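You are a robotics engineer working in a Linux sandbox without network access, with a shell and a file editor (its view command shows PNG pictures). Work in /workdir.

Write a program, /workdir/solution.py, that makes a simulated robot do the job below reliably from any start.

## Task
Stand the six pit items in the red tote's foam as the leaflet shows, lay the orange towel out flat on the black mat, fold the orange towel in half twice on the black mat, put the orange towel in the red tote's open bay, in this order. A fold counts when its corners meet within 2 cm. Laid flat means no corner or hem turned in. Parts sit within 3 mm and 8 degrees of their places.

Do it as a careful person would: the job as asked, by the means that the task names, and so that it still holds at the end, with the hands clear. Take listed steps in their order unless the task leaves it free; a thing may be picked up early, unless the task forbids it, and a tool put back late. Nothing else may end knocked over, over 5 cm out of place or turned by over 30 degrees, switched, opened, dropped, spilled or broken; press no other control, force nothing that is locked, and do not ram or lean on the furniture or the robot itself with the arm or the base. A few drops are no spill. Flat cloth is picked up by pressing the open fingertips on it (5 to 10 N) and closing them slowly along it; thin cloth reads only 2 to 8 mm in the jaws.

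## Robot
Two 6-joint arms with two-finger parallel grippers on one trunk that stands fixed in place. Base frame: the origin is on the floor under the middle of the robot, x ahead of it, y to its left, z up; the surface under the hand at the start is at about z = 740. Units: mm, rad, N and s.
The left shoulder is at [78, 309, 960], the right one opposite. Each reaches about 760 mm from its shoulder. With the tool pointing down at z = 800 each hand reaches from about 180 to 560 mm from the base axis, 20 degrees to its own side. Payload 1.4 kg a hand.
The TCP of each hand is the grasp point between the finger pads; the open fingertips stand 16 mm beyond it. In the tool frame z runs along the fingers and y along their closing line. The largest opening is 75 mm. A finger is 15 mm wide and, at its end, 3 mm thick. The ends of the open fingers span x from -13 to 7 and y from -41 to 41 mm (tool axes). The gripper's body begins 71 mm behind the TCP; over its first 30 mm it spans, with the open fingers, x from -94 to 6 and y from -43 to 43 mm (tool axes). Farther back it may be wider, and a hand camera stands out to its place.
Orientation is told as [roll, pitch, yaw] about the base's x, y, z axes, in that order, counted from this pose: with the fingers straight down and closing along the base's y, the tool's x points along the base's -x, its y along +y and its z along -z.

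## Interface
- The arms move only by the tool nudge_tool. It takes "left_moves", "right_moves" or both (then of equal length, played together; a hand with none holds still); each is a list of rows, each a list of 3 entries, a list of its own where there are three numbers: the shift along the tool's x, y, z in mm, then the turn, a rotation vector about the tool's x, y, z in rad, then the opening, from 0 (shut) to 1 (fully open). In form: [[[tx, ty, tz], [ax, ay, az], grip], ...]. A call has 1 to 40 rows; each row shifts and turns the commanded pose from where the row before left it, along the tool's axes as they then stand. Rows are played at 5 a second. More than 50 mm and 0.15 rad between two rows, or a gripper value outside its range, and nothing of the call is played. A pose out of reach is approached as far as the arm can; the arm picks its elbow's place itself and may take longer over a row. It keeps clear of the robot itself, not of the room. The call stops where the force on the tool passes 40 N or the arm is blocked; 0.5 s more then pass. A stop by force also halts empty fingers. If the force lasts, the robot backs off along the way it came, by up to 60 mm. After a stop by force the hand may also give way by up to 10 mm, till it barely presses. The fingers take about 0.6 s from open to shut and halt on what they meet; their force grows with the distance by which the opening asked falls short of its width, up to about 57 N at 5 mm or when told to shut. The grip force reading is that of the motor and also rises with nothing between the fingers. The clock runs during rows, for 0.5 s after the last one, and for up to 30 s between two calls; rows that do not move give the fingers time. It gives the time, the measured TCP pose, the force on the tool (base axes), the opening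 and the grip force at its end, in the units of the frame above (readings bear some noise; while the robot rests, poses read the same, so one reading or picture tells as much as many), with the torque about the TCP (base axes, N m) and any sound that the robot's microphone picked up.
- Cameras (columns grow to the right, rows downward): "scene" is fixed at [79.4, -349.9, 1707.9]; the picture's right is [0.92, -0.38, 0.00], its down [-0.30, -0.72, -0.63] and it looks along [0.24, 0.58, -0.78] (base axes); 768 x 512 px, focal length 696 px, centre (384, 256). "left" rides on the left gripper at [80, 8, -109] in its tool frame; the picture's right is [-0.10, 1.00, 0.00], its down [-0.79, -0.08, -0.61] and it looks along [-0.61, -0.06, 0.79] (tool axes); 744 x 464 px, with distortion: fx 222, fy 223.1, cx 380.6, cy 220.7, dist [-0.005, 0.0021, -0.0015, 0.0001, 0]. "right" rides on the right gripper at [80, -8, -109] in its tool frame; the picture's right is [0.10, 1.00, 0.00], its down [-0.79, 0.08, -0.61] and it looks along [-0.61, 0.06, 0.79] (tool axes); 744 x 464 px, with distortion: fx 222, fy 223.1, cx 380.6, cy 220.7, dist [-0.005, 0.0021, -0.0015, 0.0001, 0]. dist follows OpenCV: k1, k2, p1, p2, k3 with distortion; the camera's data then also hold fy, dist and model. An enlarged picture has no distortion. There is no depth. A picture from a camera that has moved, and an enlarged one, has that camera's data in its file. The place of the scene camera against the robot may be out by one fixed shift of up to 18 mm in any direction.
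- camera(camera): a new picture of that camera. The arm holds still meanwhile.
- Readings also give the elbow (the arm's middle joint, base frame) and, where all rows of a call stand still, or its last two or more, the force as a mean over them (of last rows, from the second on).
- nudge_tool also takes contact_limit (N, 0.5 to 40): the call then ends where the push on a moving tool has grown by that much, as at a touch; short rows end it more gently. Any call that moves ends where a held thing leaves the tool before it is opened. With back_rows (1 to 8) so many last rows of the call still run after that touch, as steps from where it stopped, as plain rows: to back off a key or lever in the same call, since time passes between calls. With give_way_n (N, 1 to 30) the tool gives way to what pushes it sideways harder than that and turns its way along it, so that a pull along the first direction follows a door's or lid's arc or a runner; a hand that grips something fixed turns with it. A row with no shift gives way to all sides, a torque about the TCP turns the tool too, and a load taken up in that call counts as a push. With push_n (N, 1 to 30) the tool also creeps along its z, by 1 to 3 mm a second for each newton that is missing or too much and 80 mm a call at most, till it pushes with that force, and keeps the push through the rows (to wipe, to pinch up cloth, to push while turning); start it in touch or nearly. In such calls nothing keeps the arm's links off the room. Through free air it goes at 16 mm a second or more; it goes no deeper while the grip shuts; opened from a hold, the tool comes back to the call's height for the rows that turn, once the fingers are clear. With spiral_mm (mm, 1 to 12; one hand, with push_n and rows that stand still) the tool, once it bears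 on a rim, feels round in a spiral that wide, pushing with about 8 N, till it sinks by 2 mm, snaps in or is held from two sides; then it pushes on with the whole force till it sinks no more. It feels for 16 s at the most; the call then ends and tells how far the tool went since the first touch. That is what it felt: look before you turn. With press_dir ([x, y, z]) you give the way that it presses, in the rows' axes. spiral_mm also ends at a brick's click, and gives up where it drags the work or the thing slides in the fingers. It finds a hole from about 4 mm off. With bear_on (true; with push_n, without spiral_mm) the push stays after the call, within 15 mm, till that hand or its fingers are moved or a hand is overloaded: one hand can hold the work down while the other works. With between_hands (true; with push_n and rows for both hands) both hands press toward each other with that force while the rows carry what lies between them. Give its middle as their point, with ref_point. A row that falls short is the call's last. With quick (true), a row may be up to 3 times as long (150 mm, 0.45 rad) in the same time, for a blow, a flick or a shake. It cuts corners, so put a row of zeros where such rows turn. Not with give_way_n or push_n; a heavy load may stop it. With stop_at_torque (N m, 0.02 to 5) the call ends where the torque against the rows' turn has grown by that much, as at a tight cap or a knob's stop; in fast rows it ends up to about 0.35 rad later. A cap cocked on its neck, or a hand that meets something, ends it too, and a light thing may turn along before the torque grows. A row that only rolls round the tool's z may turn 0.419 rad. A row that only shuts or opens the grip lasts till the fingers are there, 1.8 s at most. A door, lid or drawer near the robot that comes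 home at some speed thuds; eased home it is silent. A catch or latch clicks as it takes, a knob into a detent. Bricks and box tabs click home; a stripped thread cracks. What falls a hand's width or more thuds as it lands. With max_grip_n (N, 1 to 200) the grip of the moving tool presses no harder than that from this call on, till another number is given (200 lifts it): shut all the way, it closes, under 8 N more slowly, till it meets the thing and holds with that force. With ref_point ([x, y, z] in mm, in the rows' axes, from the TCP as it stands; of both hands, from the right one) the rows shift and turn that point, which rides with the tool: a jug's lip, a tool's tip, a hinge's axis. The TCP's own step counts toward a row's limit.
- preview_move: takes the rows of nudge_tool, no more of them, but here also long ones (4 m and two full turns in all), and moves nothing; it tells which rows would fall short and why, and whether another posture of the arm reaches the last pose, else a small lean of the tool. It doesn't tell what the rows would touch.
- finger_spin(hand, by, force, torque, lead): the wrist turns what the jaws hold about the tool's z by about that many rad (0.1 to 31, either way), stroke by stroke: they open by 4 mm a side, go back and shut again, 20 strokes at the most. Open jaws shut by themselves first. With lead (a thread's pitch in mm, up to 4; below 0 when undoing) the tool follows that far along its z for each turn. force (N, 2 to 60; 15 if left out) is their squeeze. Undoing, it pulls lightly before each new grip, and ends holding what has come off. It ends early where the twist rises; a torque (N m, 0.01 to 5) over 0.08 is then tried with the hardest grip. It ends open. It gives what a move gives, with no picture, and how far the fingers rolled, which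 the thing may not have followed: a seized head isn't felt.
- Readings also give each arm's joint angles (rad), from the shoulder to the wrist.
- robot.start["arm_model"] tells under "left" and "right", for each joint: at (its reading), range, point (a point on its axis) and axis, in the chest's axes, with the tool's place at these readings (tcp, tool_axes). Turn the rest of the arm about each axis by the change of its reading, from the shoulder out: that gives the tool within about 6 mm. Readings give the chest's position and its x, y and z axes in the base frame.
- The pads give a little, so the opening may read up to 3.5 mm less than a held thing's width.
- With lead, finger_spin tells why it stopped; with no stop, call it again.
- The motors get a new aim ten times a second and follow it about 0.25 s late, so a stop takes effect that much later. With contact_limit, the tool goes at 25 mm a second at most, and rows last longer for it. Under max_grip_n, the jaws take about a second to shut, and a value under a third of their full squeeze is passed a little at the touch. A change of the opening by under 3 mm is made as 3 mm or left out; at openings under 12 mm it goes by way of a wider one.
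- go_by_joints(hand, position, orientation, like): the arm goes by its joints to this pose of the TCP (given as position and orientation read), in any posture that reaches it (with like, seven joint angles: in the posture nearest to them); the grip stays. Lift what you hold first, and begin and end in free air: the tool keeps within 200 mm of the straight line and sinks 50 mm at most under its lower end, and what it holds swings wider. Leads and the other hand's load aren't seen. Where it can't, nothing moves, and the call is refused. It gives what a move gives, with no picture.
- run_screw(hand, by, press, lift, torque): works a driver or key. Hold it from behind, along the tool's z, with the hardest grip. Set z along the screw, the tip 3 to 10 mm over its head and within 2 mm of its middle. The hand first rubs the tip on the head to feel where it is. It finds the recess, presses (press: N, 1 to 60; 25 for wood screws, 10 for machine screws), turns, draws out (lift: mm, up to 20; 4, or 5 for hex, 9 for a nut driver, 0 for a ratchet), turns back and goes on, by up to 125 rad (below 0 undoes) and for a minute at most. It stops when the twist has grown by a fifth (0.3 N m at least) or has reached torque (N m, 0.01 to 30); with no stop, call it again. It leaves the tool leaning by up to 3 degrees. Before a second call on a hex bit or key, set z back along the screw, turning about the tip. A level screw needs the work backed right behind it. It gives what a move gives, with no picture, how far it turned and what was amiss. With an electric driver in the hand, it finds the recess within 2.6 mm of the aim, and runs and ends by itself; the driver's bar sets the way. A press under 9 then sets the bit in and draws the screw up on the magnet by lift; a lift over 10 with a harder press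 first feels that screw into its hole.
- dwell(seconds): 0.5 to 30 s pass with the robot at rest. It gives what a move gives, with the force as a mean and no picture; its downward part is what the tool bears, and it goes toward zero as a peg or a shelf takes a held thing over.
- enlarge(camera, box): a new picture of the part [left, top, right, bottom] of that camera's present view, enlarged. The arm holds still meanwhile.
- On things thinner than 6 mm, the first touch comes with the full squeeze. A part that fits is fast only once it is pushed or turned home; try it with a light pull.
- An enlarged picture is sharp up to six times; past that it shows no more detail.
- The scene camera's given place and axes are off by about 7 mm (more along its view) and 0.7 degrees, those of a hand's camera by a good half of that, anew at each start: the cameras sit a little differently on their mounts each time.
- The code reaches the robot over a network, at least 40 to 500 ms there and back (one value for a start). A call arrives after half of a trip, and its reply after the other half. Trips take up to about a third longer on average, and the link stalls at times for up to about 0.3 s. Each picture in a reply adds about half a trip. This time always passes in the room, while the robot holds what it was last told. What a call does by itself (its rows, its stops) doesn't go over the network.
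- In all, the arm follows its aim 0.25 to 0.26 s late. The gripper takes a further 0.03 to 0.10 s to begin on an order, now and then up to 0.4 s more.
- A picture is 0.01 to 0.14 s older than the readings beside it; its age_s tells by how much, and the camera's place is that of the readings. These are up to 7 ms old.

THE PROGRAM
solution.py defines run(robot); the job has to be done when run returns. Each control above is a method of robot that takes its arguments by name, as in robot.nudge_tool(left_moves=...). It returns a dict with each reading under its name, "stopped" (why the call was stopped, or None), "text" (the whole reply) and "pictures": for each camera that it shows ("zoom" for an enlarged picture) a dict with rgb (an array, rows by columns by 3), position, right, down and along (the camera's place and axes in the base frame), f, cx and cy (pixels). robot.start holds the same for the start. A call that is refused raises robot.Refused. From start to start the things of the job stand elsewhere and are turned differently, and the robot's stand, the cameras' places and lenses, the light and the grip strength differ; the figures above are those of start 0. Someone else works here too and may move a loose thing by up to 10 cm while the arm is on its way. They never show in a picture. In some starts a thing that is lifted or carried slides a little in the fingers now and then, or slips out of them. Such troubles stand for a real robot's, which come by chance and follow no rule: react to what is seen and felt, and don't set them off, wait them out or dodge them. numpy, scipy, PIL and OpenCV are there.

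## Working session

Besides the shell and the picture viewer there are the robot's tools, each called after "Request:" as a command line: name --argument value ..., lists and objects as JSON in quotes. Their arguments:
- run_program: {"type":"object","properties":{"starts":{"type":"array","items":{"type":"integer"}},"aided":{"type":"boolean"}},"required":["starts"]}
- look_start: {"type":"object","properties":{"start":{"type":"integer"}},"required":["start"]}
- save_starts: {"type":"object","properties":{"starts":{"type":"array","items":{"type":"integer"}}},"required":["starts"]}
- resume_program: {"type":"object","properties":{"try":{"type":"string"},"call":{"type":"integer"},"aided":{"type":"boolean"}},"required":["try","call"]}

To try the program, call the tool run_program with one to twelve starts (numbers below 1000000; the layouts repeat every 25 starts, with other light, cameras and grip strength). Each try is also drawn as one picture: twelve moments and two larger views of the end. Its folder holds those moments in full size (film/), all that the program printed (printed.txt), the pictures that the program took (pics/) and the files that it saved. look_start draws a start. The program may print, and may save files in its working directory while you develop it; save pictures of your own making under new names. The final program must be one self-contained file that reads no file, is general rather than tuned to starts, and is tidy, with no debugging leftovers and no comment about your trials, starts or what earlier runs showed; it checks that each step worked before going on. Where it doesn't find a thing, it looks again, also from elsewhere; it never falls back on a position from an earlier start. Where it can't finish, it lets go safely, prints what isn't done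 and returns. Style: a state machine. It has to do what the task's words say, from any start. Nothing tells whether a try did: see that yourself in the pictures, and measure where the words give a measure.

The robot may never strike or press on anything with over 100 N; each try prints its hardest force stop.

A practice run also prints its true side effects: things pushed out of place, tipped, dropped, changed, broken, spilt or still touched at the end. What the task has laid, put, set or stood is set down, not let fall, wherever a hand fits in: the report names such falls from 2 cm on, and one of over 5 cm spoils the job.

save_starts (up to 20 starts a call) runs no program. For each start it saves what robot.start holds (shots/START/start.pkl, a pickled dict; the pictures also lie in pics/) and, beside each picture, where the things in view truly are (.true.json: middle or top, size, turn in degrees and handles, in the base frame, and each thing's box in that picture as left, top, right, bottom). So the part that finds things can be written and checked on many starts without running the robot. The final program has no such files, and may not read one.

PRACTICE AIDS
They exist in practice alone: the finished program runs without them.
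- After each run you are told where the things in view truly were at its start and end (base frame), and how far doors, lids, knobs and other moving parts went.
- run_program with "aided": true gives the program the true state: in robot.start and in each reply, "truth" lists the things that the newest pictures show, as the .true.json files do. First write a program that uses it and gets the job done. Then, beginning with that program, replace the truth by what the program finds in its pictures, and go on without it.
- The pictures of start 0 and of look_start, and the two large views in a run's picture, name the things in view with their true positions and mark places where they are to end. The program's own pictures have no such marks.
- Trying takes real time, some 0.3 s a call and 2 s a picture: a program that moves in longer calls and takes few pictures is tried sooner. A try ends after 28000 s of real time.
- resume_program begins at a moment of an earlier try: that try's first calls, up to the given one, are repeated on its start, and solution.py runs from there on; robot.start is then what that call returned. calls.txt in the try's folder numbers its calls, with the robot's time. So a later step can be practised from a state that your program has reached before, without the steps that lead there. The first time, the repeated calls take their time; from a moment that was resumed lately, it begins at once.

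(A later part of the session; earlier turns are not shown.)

```bash
cd /workdir/dev; python3 build.py ttrace.py full.py; wc -l ../solution.py ../src/*.py; cat full.py
```

```text
  2755 ../solution.py
    19 ../src/00_head.py
   181 ../src/10_arm.py
   178 ../src/20_picture.py
   290 ../src/25_station.py
   462 ../src/30_rig.py
   227 ../src/35_finding.py
   417 ../src/40_items.py
   381 ../src/45_cloth.py
   226 ../src/50_towel.py
   163 ../src/55_folding.py
    62 ../src/90_main.py
  5361 total
def _trace(cls):
    for n,f in list(vars(cls).items()):
        if n in('begin','choose','search','hover','pick','carry_over','insert','set_down','release','draw_tote_out','finish','slide_tote_back','recover','put_aside'):
            def g(self,f=f,n=n):
                it=getattr(self,'item',None); dbg('STATE',n,it.name if it else '',wtruth(it.name) if it else ''); return f(self)
            setattr(cls,n,g)
_plan=Packer.plan
def _plan2(self,*a):
    t=time.time(); tr=_plan(self,*a); T=tr.start@tr.grasp; E=tr.end@tr.grasp
    dbg('PLAN',self.item.name,tr.hand,'lean',np.degrees(np.arcsin(-T[2,0])),np.degrees(np.arcsin(-E[2,0])),'w',tr.width,tr.into_pocket,tr.start[:3,3],tr.start[2,:3],'->',tr.end[:3,3],tr.end[2,:3],time.time()-t); return tr
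Packer.plan=_plan2
_fi=fit_item
def fit_item(p,it,F,cov):
    G,fit=_fi(p,it,F,cov)
    who=sys._getframe(1).f_code.co_name
    if who!='find_item': dbg('    ',who,it.name,fit.matched,fit.share,np.degrees(fit.change[:3]),fit.change[3:],'mid',carry(G,np.array([[0,0,it.height/2]]))[0],'tilt',np.degrees(np.arccos(min(1,G[2,2]))),wtruth(it.name))
    return G,fit
_fd=find_item
def find_item(p,it,tote,tipped=False,expected=None):
    c,F=_fd(p,it,tote,tipped,expected)
    if tipped: dbg('     find',it.name,c,*(() if F is None else (carry(F,np.array([[0,0,it.height/2]]))[0],F[2,:3])),wtruth(it.name))
    return c,F
_run=run
@harness
def run(robot):
    _run(robot)
```

```bash
cd /workdir; cat src/45_cloth.py
```

```text
# ---------------------------------------------------------------- seeing and handling cloth

LONG_SIDE, SHORT_SIDE, LAYER = 400.0, 280.0, 6.0
NEAT_SIDES = (((272, 392), (296, 416)), ((118, 392), (150, 418)), ((122, 180), (152, 208)))
NEAT_CUT = [13, 32, 32]
DIAGONAL = np.hypot(LONG_SIDE, SHORT_SIDE)
TABLE_GRID = np.stack(np.meshgrid(np.arange(-194.0, 240), np.arange(-560.0, 330)), -1)
PINCH_OPENING, PINCH_PRESS_N = 52.0, 9.0
PLEAT = 11.0      # how much cloth a pinch at the hem draws in from the inner side
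CUBE = np.array(list(itertools.product((0, -1, 1), repeat=3)))
WEDGE = np.array([place for place in itertools.product(np.arange(3, 25, 1.5), repeat=2) if length(place) < 25])
SMOOTH_OUT = ((3, 0, 12), (8, 0, 24), (13, 0, 36), (18, 1, 48), (20, 12, 48), (20, 30, 48))
FROM_TIPS = pose([0, 0, -FINGERTIP])
NO_POINTS = np.zeros((0, 3))


def bearing(angle):
    return np.stack([np.cos(angle), np.sin(angle)], -1)


def axes(toward):
    """The level directions along a heading and to the left of it."""
    return bearing(toward + np.array([0, np.pi / 2]))


def tilted(places, toward, tilt):
    """Frames whose x runs toward a heading, tilted so that a tool that hangs in them points that way."""
    return pose(places, turn_about(2, toward) @ turn_about(1, -np.asarray(tilt)))


def choices(*values):
    return [grid.ravel() for grid in np.meshgrid(*values)]


def off_mat(places):
    return length(np.maximum(abs(places[..., :2]) - MAT_HALF, 0))


@dataclass
class Corner:
    """A corner of the towel's outline. Blunt is how far the cloth stays short of where its sides would meet; the doubt
    is 0 for one of the towel's own corners that lies flat, and 1 or more for the end of a fold."""
    place: np.ndarray
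    inward: float
    angle: float
    blunt: float
    doubt: float

    def pinch_middles(self, closings):
        """For each closing direction, a place where one fingertip is well on the cloth and the other on its hem."""
        normals = bearing(self.inward + (np.pi - self.angle) / 2 * np.array([1, -1]))
        deeper = bearing(closings) @ normals.T
        deeper *= np.where(deeper.sum(-1, keepdims=True) < 0, -1, 1)
        depths = 11 + np.maximum(11 * deeper, -PINCH_OPENING / 2 * deeper)
        return self.place + depths @ np.linalg.inv(normals).T + max(self.blunt - 4, 0) * bearing(self.inward)


def carve(pictures, points):
    """Which points are orange in all the pictures that show them, and how many pictures show each."""
    orange, views = np.ones(points.shape[:-1], bool), np.zeros(points.shape[:-1], int)
    for picture in pictures:
        pixels = picture.project(points)
        is_orange = picture.sample(picture.orange, pixels) > 0.5
        shown = picture.within(pixels) & (is_orange | (picture.sample(picture.covered, pixels) == 0))
        orange &= is_orange | ~shown
        views += shown
    return orange & (views > 0), views


class Spread:
    """What the towel covers of the table, if it is so many layers thick."""

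    def __init__(self, pictures, layers=1):
        self.pictures, self.layers = pictures, layers
        orange, views = carve(pictures, at_height(TABLE_GRID, np.array([1, LAYER * layers - 1])[:, None, None]))
        orange, views = orange.all(0), views.min(0)
        cloth = cv2.morphologyEx(np.uint8(orange), cv2.MORPH_CLOSE, np.ones((5, 5)))
        contours = cv2.findContours(cloth, cv2.RETR_EXTERNAL, cv2.CHAIN_APPROX_NONE)[0]
        contour = max(contours, key=cv2.contourArea, default=np.zeros((1, 1, 2), np.int32))
        self.area = cv2.contourArea(contour)
        if self.area < 2000:
            raise StepFailed("the towel is not in sight")
        cells = gaussian_filter1d(np.float64(contour[:, 0]), 1.5, axis=0, mode="wrap")
        way = np.cumsum(length(cells - np.roll(cells, 1, 0)))
        cells = np.column_stack([np.interp(np.arange(way[0], way[-1]), way, axis) for axis in cells.T])
        unseen = np.pad(np.uint8(views == 0)[1:-1, 1:-1], 1, constant_values=1)
        self.open_ended = cv2.dilate(unseen, np.ones((7, 7)))[tuple(np.int32(cells.round()).T[::-1])] > 0
        self.rim = cells + TABLE_GRID[0, 0]
        self.corners = self.find_corners()

    def find_corners(self):
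        def along(mm):
            return np.roll(self.rim, -mm, 0)

        sides = np.stack([heading(along(26) - along(8)), heading(along(-26) - along(-8))], 1)
        angles = (sides[:, 0] - sides[:, 1]) % (2 * np.pi)
        sharpness = -((heading(along(16) - self.rim) - heading(along(-16) - self.rim)) % (2 * np.pi))
        unsure = maximum_filter1d(np.uint8(self.open_ended), 41, mode="wrap")
        peaks = (sharpness == maximum_filter1d(sharpness, 33, mode="wrap")) & (angles < 2.3) & (unsure == 0)
        corners = []
        for i in np.nonzero(peaks)[0]:
            angle, inward = max(angles[i], 0.8), sides[i, 1] + angles[i] / 2
            normals = bearing(inward + (np.pi - angle) / 2 * np.array([-1, 1]))
            place = np.linalg.solve(normals, np.sum(normals * [along(10)[i], along(-10)[i]], 1))
            doubt = self.crookedness(i) / 0.6 + self.shading(place + WEDGE @ axes(inward - np.pi / 4)) / 0.02 - 1.5
            corners.append(Corner(place, inward, angle, length(self.rim - place).min(), max(doubt, 0)))
        return corners

    def crookedness(self, index):
        """How far the outline round one of its points strays from a right angle."""
        before, after = (np.take(self.rim, index + way * np.arange(25), 0, mode="wrap") for way in (-1, 1))
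        both = np.vstack([before - before.mean(0), (after - after.mean(0)) @ axes(np.pi / 2)])
        return np.linalg.svd(both)[1][1] / np.sqrt(len(both))

    def shading(self, places):
        """How uneven the cloth's colour is at these places, beyond a steady slope of the light."""
        picture = max(self.pictures, key=lambda picture: picture.shows(picture.project(at_height(places, 5.0))).mean())
        shades = np.log(np.mean([picture.sample(picture.rgb, picture.project(at_height(places + 1.5 * step[:2], 5.0)))
                                 for step in CUBE[::3]], 0) + 8)
        plane = at_height(places, 1.0)
        return np.std(shades - plane @ np.linalg.lstsq(plane, shades, rcond=None)[0])

    def box(self, toward):
        """Middle, heading and sides of the tightest rectangle, told along the side that is nearest to a heading."""
        middle, sides, angle = cv2.minAreaRect(np.float32(self.rim))
        quarters = round((toward - np.radians(angle)) / (np.pi / 2))
        return np.array(middle), np.radians(angle) + quarters * np.pi / 2, np.roll(sides, quarters)

    def box_corner(self, toward, ahead, left):
        middle, toward, sides = self.box(toward)
        return middle + sides / 2 * [ahead, left] @ axes(toward)

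    def is_neat(self, folds, slack=0):
        """Whether this is the full rectangle of a towel that is flat, or truly folded so many times."""
        sides = self.box(0.0)[2]
        least, most = NEAT_SIDES[folds]
        cut = [length(self.rim - self.box_corner(0.0, *end)).min() for end in itertools.product((-1, 1), repeat=2)]
        return (least <= np.sort(sides)).all() and (np.sort(sides) <= most).all() and max(cut) < NEAT_CUT[folds] + slack

    def confirmed_by(self, picture):
        """The outline as one more picture trims it, if that shows the towel still in its place."""
        trimmed = Spread(self.pictures + [picture], self.layers)
        if np.sum(length(self.rim[:, None] - trimmed.rim[::5]).min(1) > 8 + 4 * self.layers) > 80:
            raise StepFailed("the towel has been moved")
        return trimmed

    def corner_near(self, place, within):
        near = [corner for corner in self.corners if length(corner.place - place) < within]
        if not near:
            raise StepFailed("the towel shows no corner where one is needed")
        return min(near, key=lambda corner: length(corner.place - place) + within / 3 * min(corner.doubt, 1))


class ClothHands:
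    """The rig's hands at work on the towel. Poses are those of the fingertips. A hand that holds cloth is kept
    turned as it took hold, but for a bend that reach and room ask for."""

    def __init__(self, rig):
        self.rig = rig
        self.wanted, self.bend, self.flaps = {}, {}, {}

    def tips(self, hand):
        return (self.rig.tool(hand) @ inverse(FROM_TIPS))[:3, 3]

    def span(self):
        return length(self.tips("left") - self.tips("right"))

    def flap(self, hand):
        """Where the held corner comes to lie, from the fingertips."""
        return self.wanted[hand][:2, :3] @ self.flaps[hand]

    def strain(self, hand, points):
        """How near to the limits of the arm's reach these places of its fingertips are."""
        distance = length((points - self.rig.root(hand))[..., :2])
        easy = np.interp(points[..., 2], (0, 25, 100, 300, 500), (580, 655, 700, 730, 690))
        return (np.maximum(distance - easy, 0) / 30) ** 3 + (np.maximum(230 - distance, 0) / 30) ** 2

    def posture(self, hand, points):
        """Rough joint angles for these places of the fingertips, with the hand leaning out as far as it has to."""
        way = points - self.rig.root(hand)
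        tool, arm = WRIST_LINK + WRIST_TO_TCP[2] + FINGERTIP, UPPER_ARM + FOREARM[2]
        play = np.arccos(np.clip((length(way) ** 2 + tool ** 2 - arm ** 2) / (2 * tool * length(way)), -1, 1))
        lean = np.maximum(np.arccos(-unit(way)[..., 2]) - play, 0.3)
        return self.rig.solve(hand, pose(points, tool_turn(heading(way), lean)) @ FROM_TIPS)[0]

    def jostle(self, places):
        """How much the arms are in each other's way with the fingertips at these places; one without a place rests."""
        rig = self.rig
        left, right = (self.posture(hand, places[hand]) if hand in places else rig.solve(hand, rig.rest_pose(hand))[0]
                       for hand in HANDS)
        return (np.maximum(50 - rig.arms_apart("left", left, right), 0) / 25) ** 2

    def awkwardness(self, hand, poses, opening):
        """How near poses bring the arm to the ends of its joints and to obstacles."""
        q, margin = self.rig.solve(hand, poses @ FROM_TIPS)
        points, radii = self.rig.body(hand, q, opening + 5)
        room = np.minimum(self.rig.distance(points, ("towel", "table")) - 6, points[..., 2] + 100 * (radii < 1) - 4)
        return (60 * np.maximum(0.08 - margin, 0) + 3 * np.maximum(0.25 - margin, 0)
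                + 0.3 * np.maximum(radii - room, 0).max(-1) + (self.rig.crowding(hand, q) if opening else 0))

    def ease(self, hand, poses, bends=np.zeros(3), steps=(0.48, 0.32, 0.16, 0.08), opening=0):
        """Bends poses as little as reach and room ask; tells them, their bends and their costs."""
        for step in steps:
            trials = bends[..., None, :] + step * CUBE + np.zeros((len(poses), 1, 1))
            turns = from_rotvec(trials.reshape(-1, 3)).reshape(len(poses), -1, 3, 3)
            bent = pose(poses[:, None, :3, 3], turns @ poses[:, None, :3, :3])
            costs = 1.5 * length(trials) ** 2 + self.awkwardness(hand, bent, opening)
            best = np.arange(len(poses)), costs.argmin(1)
            bends = trials[best]
        return bent[best], bends, costs[best]

    def view(self, hand, place, distance):
        rig = self.rig
        rig.go(hand, rig.viewpoint(hand, at_height(place, 0.0), distance, gaze=0.2), opening=0)
        return rig.look(hand, at_height(Spread([rig.look(hand)]).rim, 0.0))

    def survey(self, place, layers=1):
        """The whole outline of the towel, as a free hand sees it; looks again where a part of it is hidden."""
        rig, pictures = self.rig, []
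        hand = min(HANDS, key=lambda hand: length(rig.root(hand)[:2] - place) + NEVER * rig.holds(hand))
        if not rig.holds(OTHER[hand]):
            rig.rest(OTHER[hand])
        for distance in (440, 340, 300):
            pictures.append(self.view(hand, place, distance / layers ** 0.35))
            spread = Spread(pictures, layers)
            unknown = spread.open_ended & (length(spread.rim - self.tips(OTHER[hand])[:2]) > 110)
            if unknown.sum() < 12:
                break
            place = spread.rim[gaussian_filter1d(np.float32(unknown), 25, mode="wrap").argmax()]
        rig.blocks["towel"] = Heap(cv2.convexHull(np.float32(spread.rim))[:, 0], 40.0)
        return spread

    def pinch_pose(self, hand, corner, closing=None):
        """The best pose for pinching a corner, closing along the given heading if it can, and its cost. Fingers that
        point toward the towel's body have to turn less against the cloth when they reach out with it."""
        rig = self.rig
        azimuth, lean = choices(np.radians(np.arange(0, 360, 10)) + (closing or 0), np.radians(np.arange(-18, 50, 6)))
        poses = pose(at_height(corner.pinch_middles(azimuth + np.pi / 2), 0.0), tool_turn(azimuth, lean))
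        costs = rig.pose_costs(hand, shifted(poses @ FROM_TIPS, 8 * UP), PINCH_OPENING, spare=("towel",))
        if closing is not None:
            costs += 2 * abs(np.cos(azimuth - closing)) + 1.2 * (1 - lean * np.cos(azimuth - corner.inward))
        costs += rig.crowding(hand, rig.solve(hand, shifted(poses @ FROM_TIPS, 60 * UP))[0])
        return poses[costs.argmin()], costs.min()

    def choose_grip(self, hand, frames, opening):
        """The pose within these frames, closing along their x, that is the easiest to take in the first of them
        and to keep in the others; and its cost."""
        side, lean, yaw = map(np.radians, choices([-90, 90], np.arange(-72, 73, 6), [-24, -12, 0, 12, 24]))
        poses = pose(frames[0, :3, 3], turn_about(2, yaw) @ frames[0, :3, :3] @ tool_turn(side, lean))
        costs = self.awkwardness(hand, poses, opening) + 8 * yaw ** 2 + 0.4 * lean ** 2
        few = costs.argsort()[:20]
        grips = inverse(frames[0]) @ poses[few]
        costs = costs[few] + sum(self.ease(hand, frame @ grips)[2] for frame in frames[1:])
        return grips[costs.argmin()], costs.min()

    def hover(self, hand, goal, opening=PINCH_OPENING):
        """Goes above a pose, more upright and nodding, so that the camera sees the mat past the fingers."""
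        nod = turn_about(0, 0.65 * goal[2, 1]) @ turn_about(1, -max(0.35 + np.arcsin(goal[2, 0]), 0))
        above = shifted(goal, at_height(-70 * abs(goal[2, 1]) * goal[:2, 2], 95.0)) @ pose(np.zeros(3), nod)
        self.rig.go(hand, self.ease(hand, above[None], opening=opening)[0][0] @ FROM_TIPS, opening=opening)

    def pinch(self, hand, corner, closing=None):
        """Looks closely at a corner and pinches it; follows it if it has moved, and tries again if it escapes."""
        for _ in range(4):
            goal, cost = self.pinch_pose(hand, corner, closing)
            if cost >= NEVER:
                break
            self.hover(hand, goal)
            spread = Spread([self.rig.look(hand)])
            if length(spread.rim - corner.place).min() > corner.blunt + 10:
                corner = spread.corner_near(corner.place, 120)
                continue
            corner = next((near for near in spread.corners if length(near.place - corner.place) < 20), corner)
            goal[:2, 3] = corner.pinch_middles(heading(goal[:3, 1]))
            if self.pinch_at(hand, goal):
                flap = (corner.place - goal[:2, 3]) @ goal[:2, :3]
                self.flaps[hand] = flap + [0, np.copysign(PLEAT, flap[1]), 0]
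                return
        raise StepFailed(f"the {hand} hand does not get the towel's corner")

    def pinch_edge(self, corners):
        """Gets a corner into each hand, the farther one first; that hand makes room for the other."""
        rig, along = self.rig, heading(corners["left"].place - corners["right"].place)
        second, first = sorted(HANDS, key=lambda hand: length(corners[hand].place - rig.root(hand)[:2]) + NEVER * rig.holds(hand))
        if not rig.holds(first):
            self.pinch(first, corners[first], along)
        apart = self.tips(first)[:2] - corners[second].place
        if length(apart) < 170:
            aside = unit(unit(apart) + 0.5 * unit(rig.root(first) - rig.root(second))[:2])
            self.sweep({first: [at_height(np.clip(corners[second].place + 190 * aside, -MAT_HALF, MAT_HALF), 70.0)]})
        self.pinch(second, corners[second], along)

    def poise(self, hand, goal, opening):
        """Brings the open fingers exactly over a pose."""
        self.rig.move(hand, shifted(goal @ FROM_TIPS, 40 * UP), opening=opening)
        self.rig.look(hand)
        self.rig.settle(hand, shifted(goal @ FROM_TIPS, 22 * UP), within=1.5, tries=3)

    def pinch_at(self, hand, goal):
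        """Presses the open fingertips on the cloth, closes them and lifts a little; tells whether they hold a pleat."""
        rig = self.rig
        self.poise(hand, goal, PINCH_OPENING)
        touching = shifted(rig.aim[hand], (LAYER / 2 - self.tips(hand)[2]) * UP)
        down = between(rig.aim[hand], touching, 7)
        forces = PINCH_PRESS_N * np.interp(np.arange(21), (-1, 3, 16, 20), (0, 1, 1.15, 0))
        way = down + list(pressing_aims(hand, touching, forces)) + between(touching, shifted(touching, 35 * UP), 12)
        openings = np.interp(np.arange(len(way)) - len(down), (4, 15), (PINCH_OPENING, 0))
        if rig.play({hand: way}, {hand: openings}, max_grip_n=200) or rig.width(hand) < NO_LAYER:
            rig.grip(hand, PINCH_OPENING)
            rig.let_go(hand)
            return False
        self.take_hold(hand, goal)
        return True

    def take_hold(self, hand, goal):
        """Notes that the hand has shut on the towel at a pose, and checks it."""
        self.rig.load[hand] = NO_POINTS
        self.rig.hang_free(hand)
        self.wanted[hand] = shifted(goal, self.tips(hand)[2] * UP - goal[2, 3] * UP)
        self.bend[hand], self.flaps[hand] = np.zeros((2, 3))
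        self.check_holds()

    def check_holds(self):
        for hand in HANDS:
            if self.rig.load[hand] is not None and not self.rig.holds(hand):
                raise StepFailed(f"the {hand} hand does not hold the towel")

    def steer(self, ways, speed=15):
        """Takes the holding fingertips through equally many poses for each hand; tells their last poses."""
        rig, aims, last = self.rig, {hand: [] for hand in ways}, {}
        for goals in zip(*ways.values()):
            count = max(len(between(self.wanted[hand], goal, 45, 0.25)) for hand, goal in zip(ways, goals))
            for hand, goal in zip(ways, goals):
                for share in np.arange(1, count + 1) / count:
                    wanted = twisted(self.wanted[hand], share * twist_between(self.wanted[hand], goal))
                    (last[hand],), self.bend[hand], _ = self.ease(hand, wanted[None], self.bend[hand], (0.2, 0.08, 0.04))
                    q = solve_joints(hand, rig.calibration.reading_for(hand, last[hand] @ FROM_TIPS))[0]
                    aims[hand].append(link_frames(hand, np.clip(q, JOINT_LOW + 0.02, JOINT_HIGH - 0.02))[6])
                self.wanted[hand] = goal
        rig.pass_through(aims, speed, slack=80)
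        self.check_holds()
        return last

    def sweep(self, ways, speed=35):
        """Takes the holding fingertips through places. Two hands turn with the line between them, one with its arm."""
        places = {hand: np.vstack([self.wanted[hand][:3, 3], way]) for hand, way in ways.items()}
        yaws = {hand: heading(way - places.get(OTHER[hand], self.rig.root(hand))) for hand, way in places.items()}
        return self.steer({hand: pose(way, turn_about(2, yaws[hand][1:] - yaws[hand][0]) @ self.wanted[hand][:3, :3])
                           for hand, way in ways.items()}, speed)

    def stretch(self):
        """Holds the towel up between both hands and draws it taut; tells the fingertips' distance."""
        along = unit(self.rig.root("left") - self.rig.root("right"))
        wanted = self.span() - 70
        while wanted < DIAGONAL and self.span() > wanted - 28:
            wanted += 40 if self.span() > wanted - 18 else 22
            self.sweep({hand: [[-40, 0, 410] + SIDE[hand] * wanted / 2 * along] for hand in HANDS})
        return self.span()

    def lay(self, ways, speed=48):
        """Lets the towel hang still at the first places. Its lowest part lands briskly, or it would roll under."""
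        self.sweep({hand: [at_height((self.tips(hand) + way[0]) / 2, 0.9 * max(self.tips(hand)[2], way[0, 2])), way[0]]
                    for hand, way in ways.items()})
        self.rig.call("dwell", seconds=1.0)
        self.sweep({hand: way[1:2] for hand, way in ways.items()}, speed)
        self.sweep({hand: way[2:] for hand, way in ways.items()}, speed=22)

    def slip_off(self, towards, steps):
        """Lets go in steps, each a distance toward the hand's heading, a rise and an opening; then rises clear."""
        rig = self.rig
        ahead, rise, openings = np.transpose(steps)
        shifts = {hand: at_height(ahead[:, None] * bearing(toward), rise) for hand, toward in towards.items()}
        rig.play({hand: shifted(rig.aim[hand], shifts[hand] @ rig.calibration.base[:3, :3]) for hand in towards},
                 dict.fromkeys(towards, openings))
        for hand in towards:
            rig.load[hand], self.wanted[hand] = None, shifted(self.wanted[hand], shifts[hand][-1])
        self.sweep({hand: [self.wanted[hand][:3, 3] + (100 - rise[-1]) * UP] for hand in towards})

    def release(self, *hands):
        """Opens the fingers slowly, so that the inner one stays and the outer one strokes the corner out."""
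        self.slip_off({hand: heading(self.wanted[hand][:3, 1] * self.flaps[hand][1]) for hand in hands}, SMOOTH_OUT)
```

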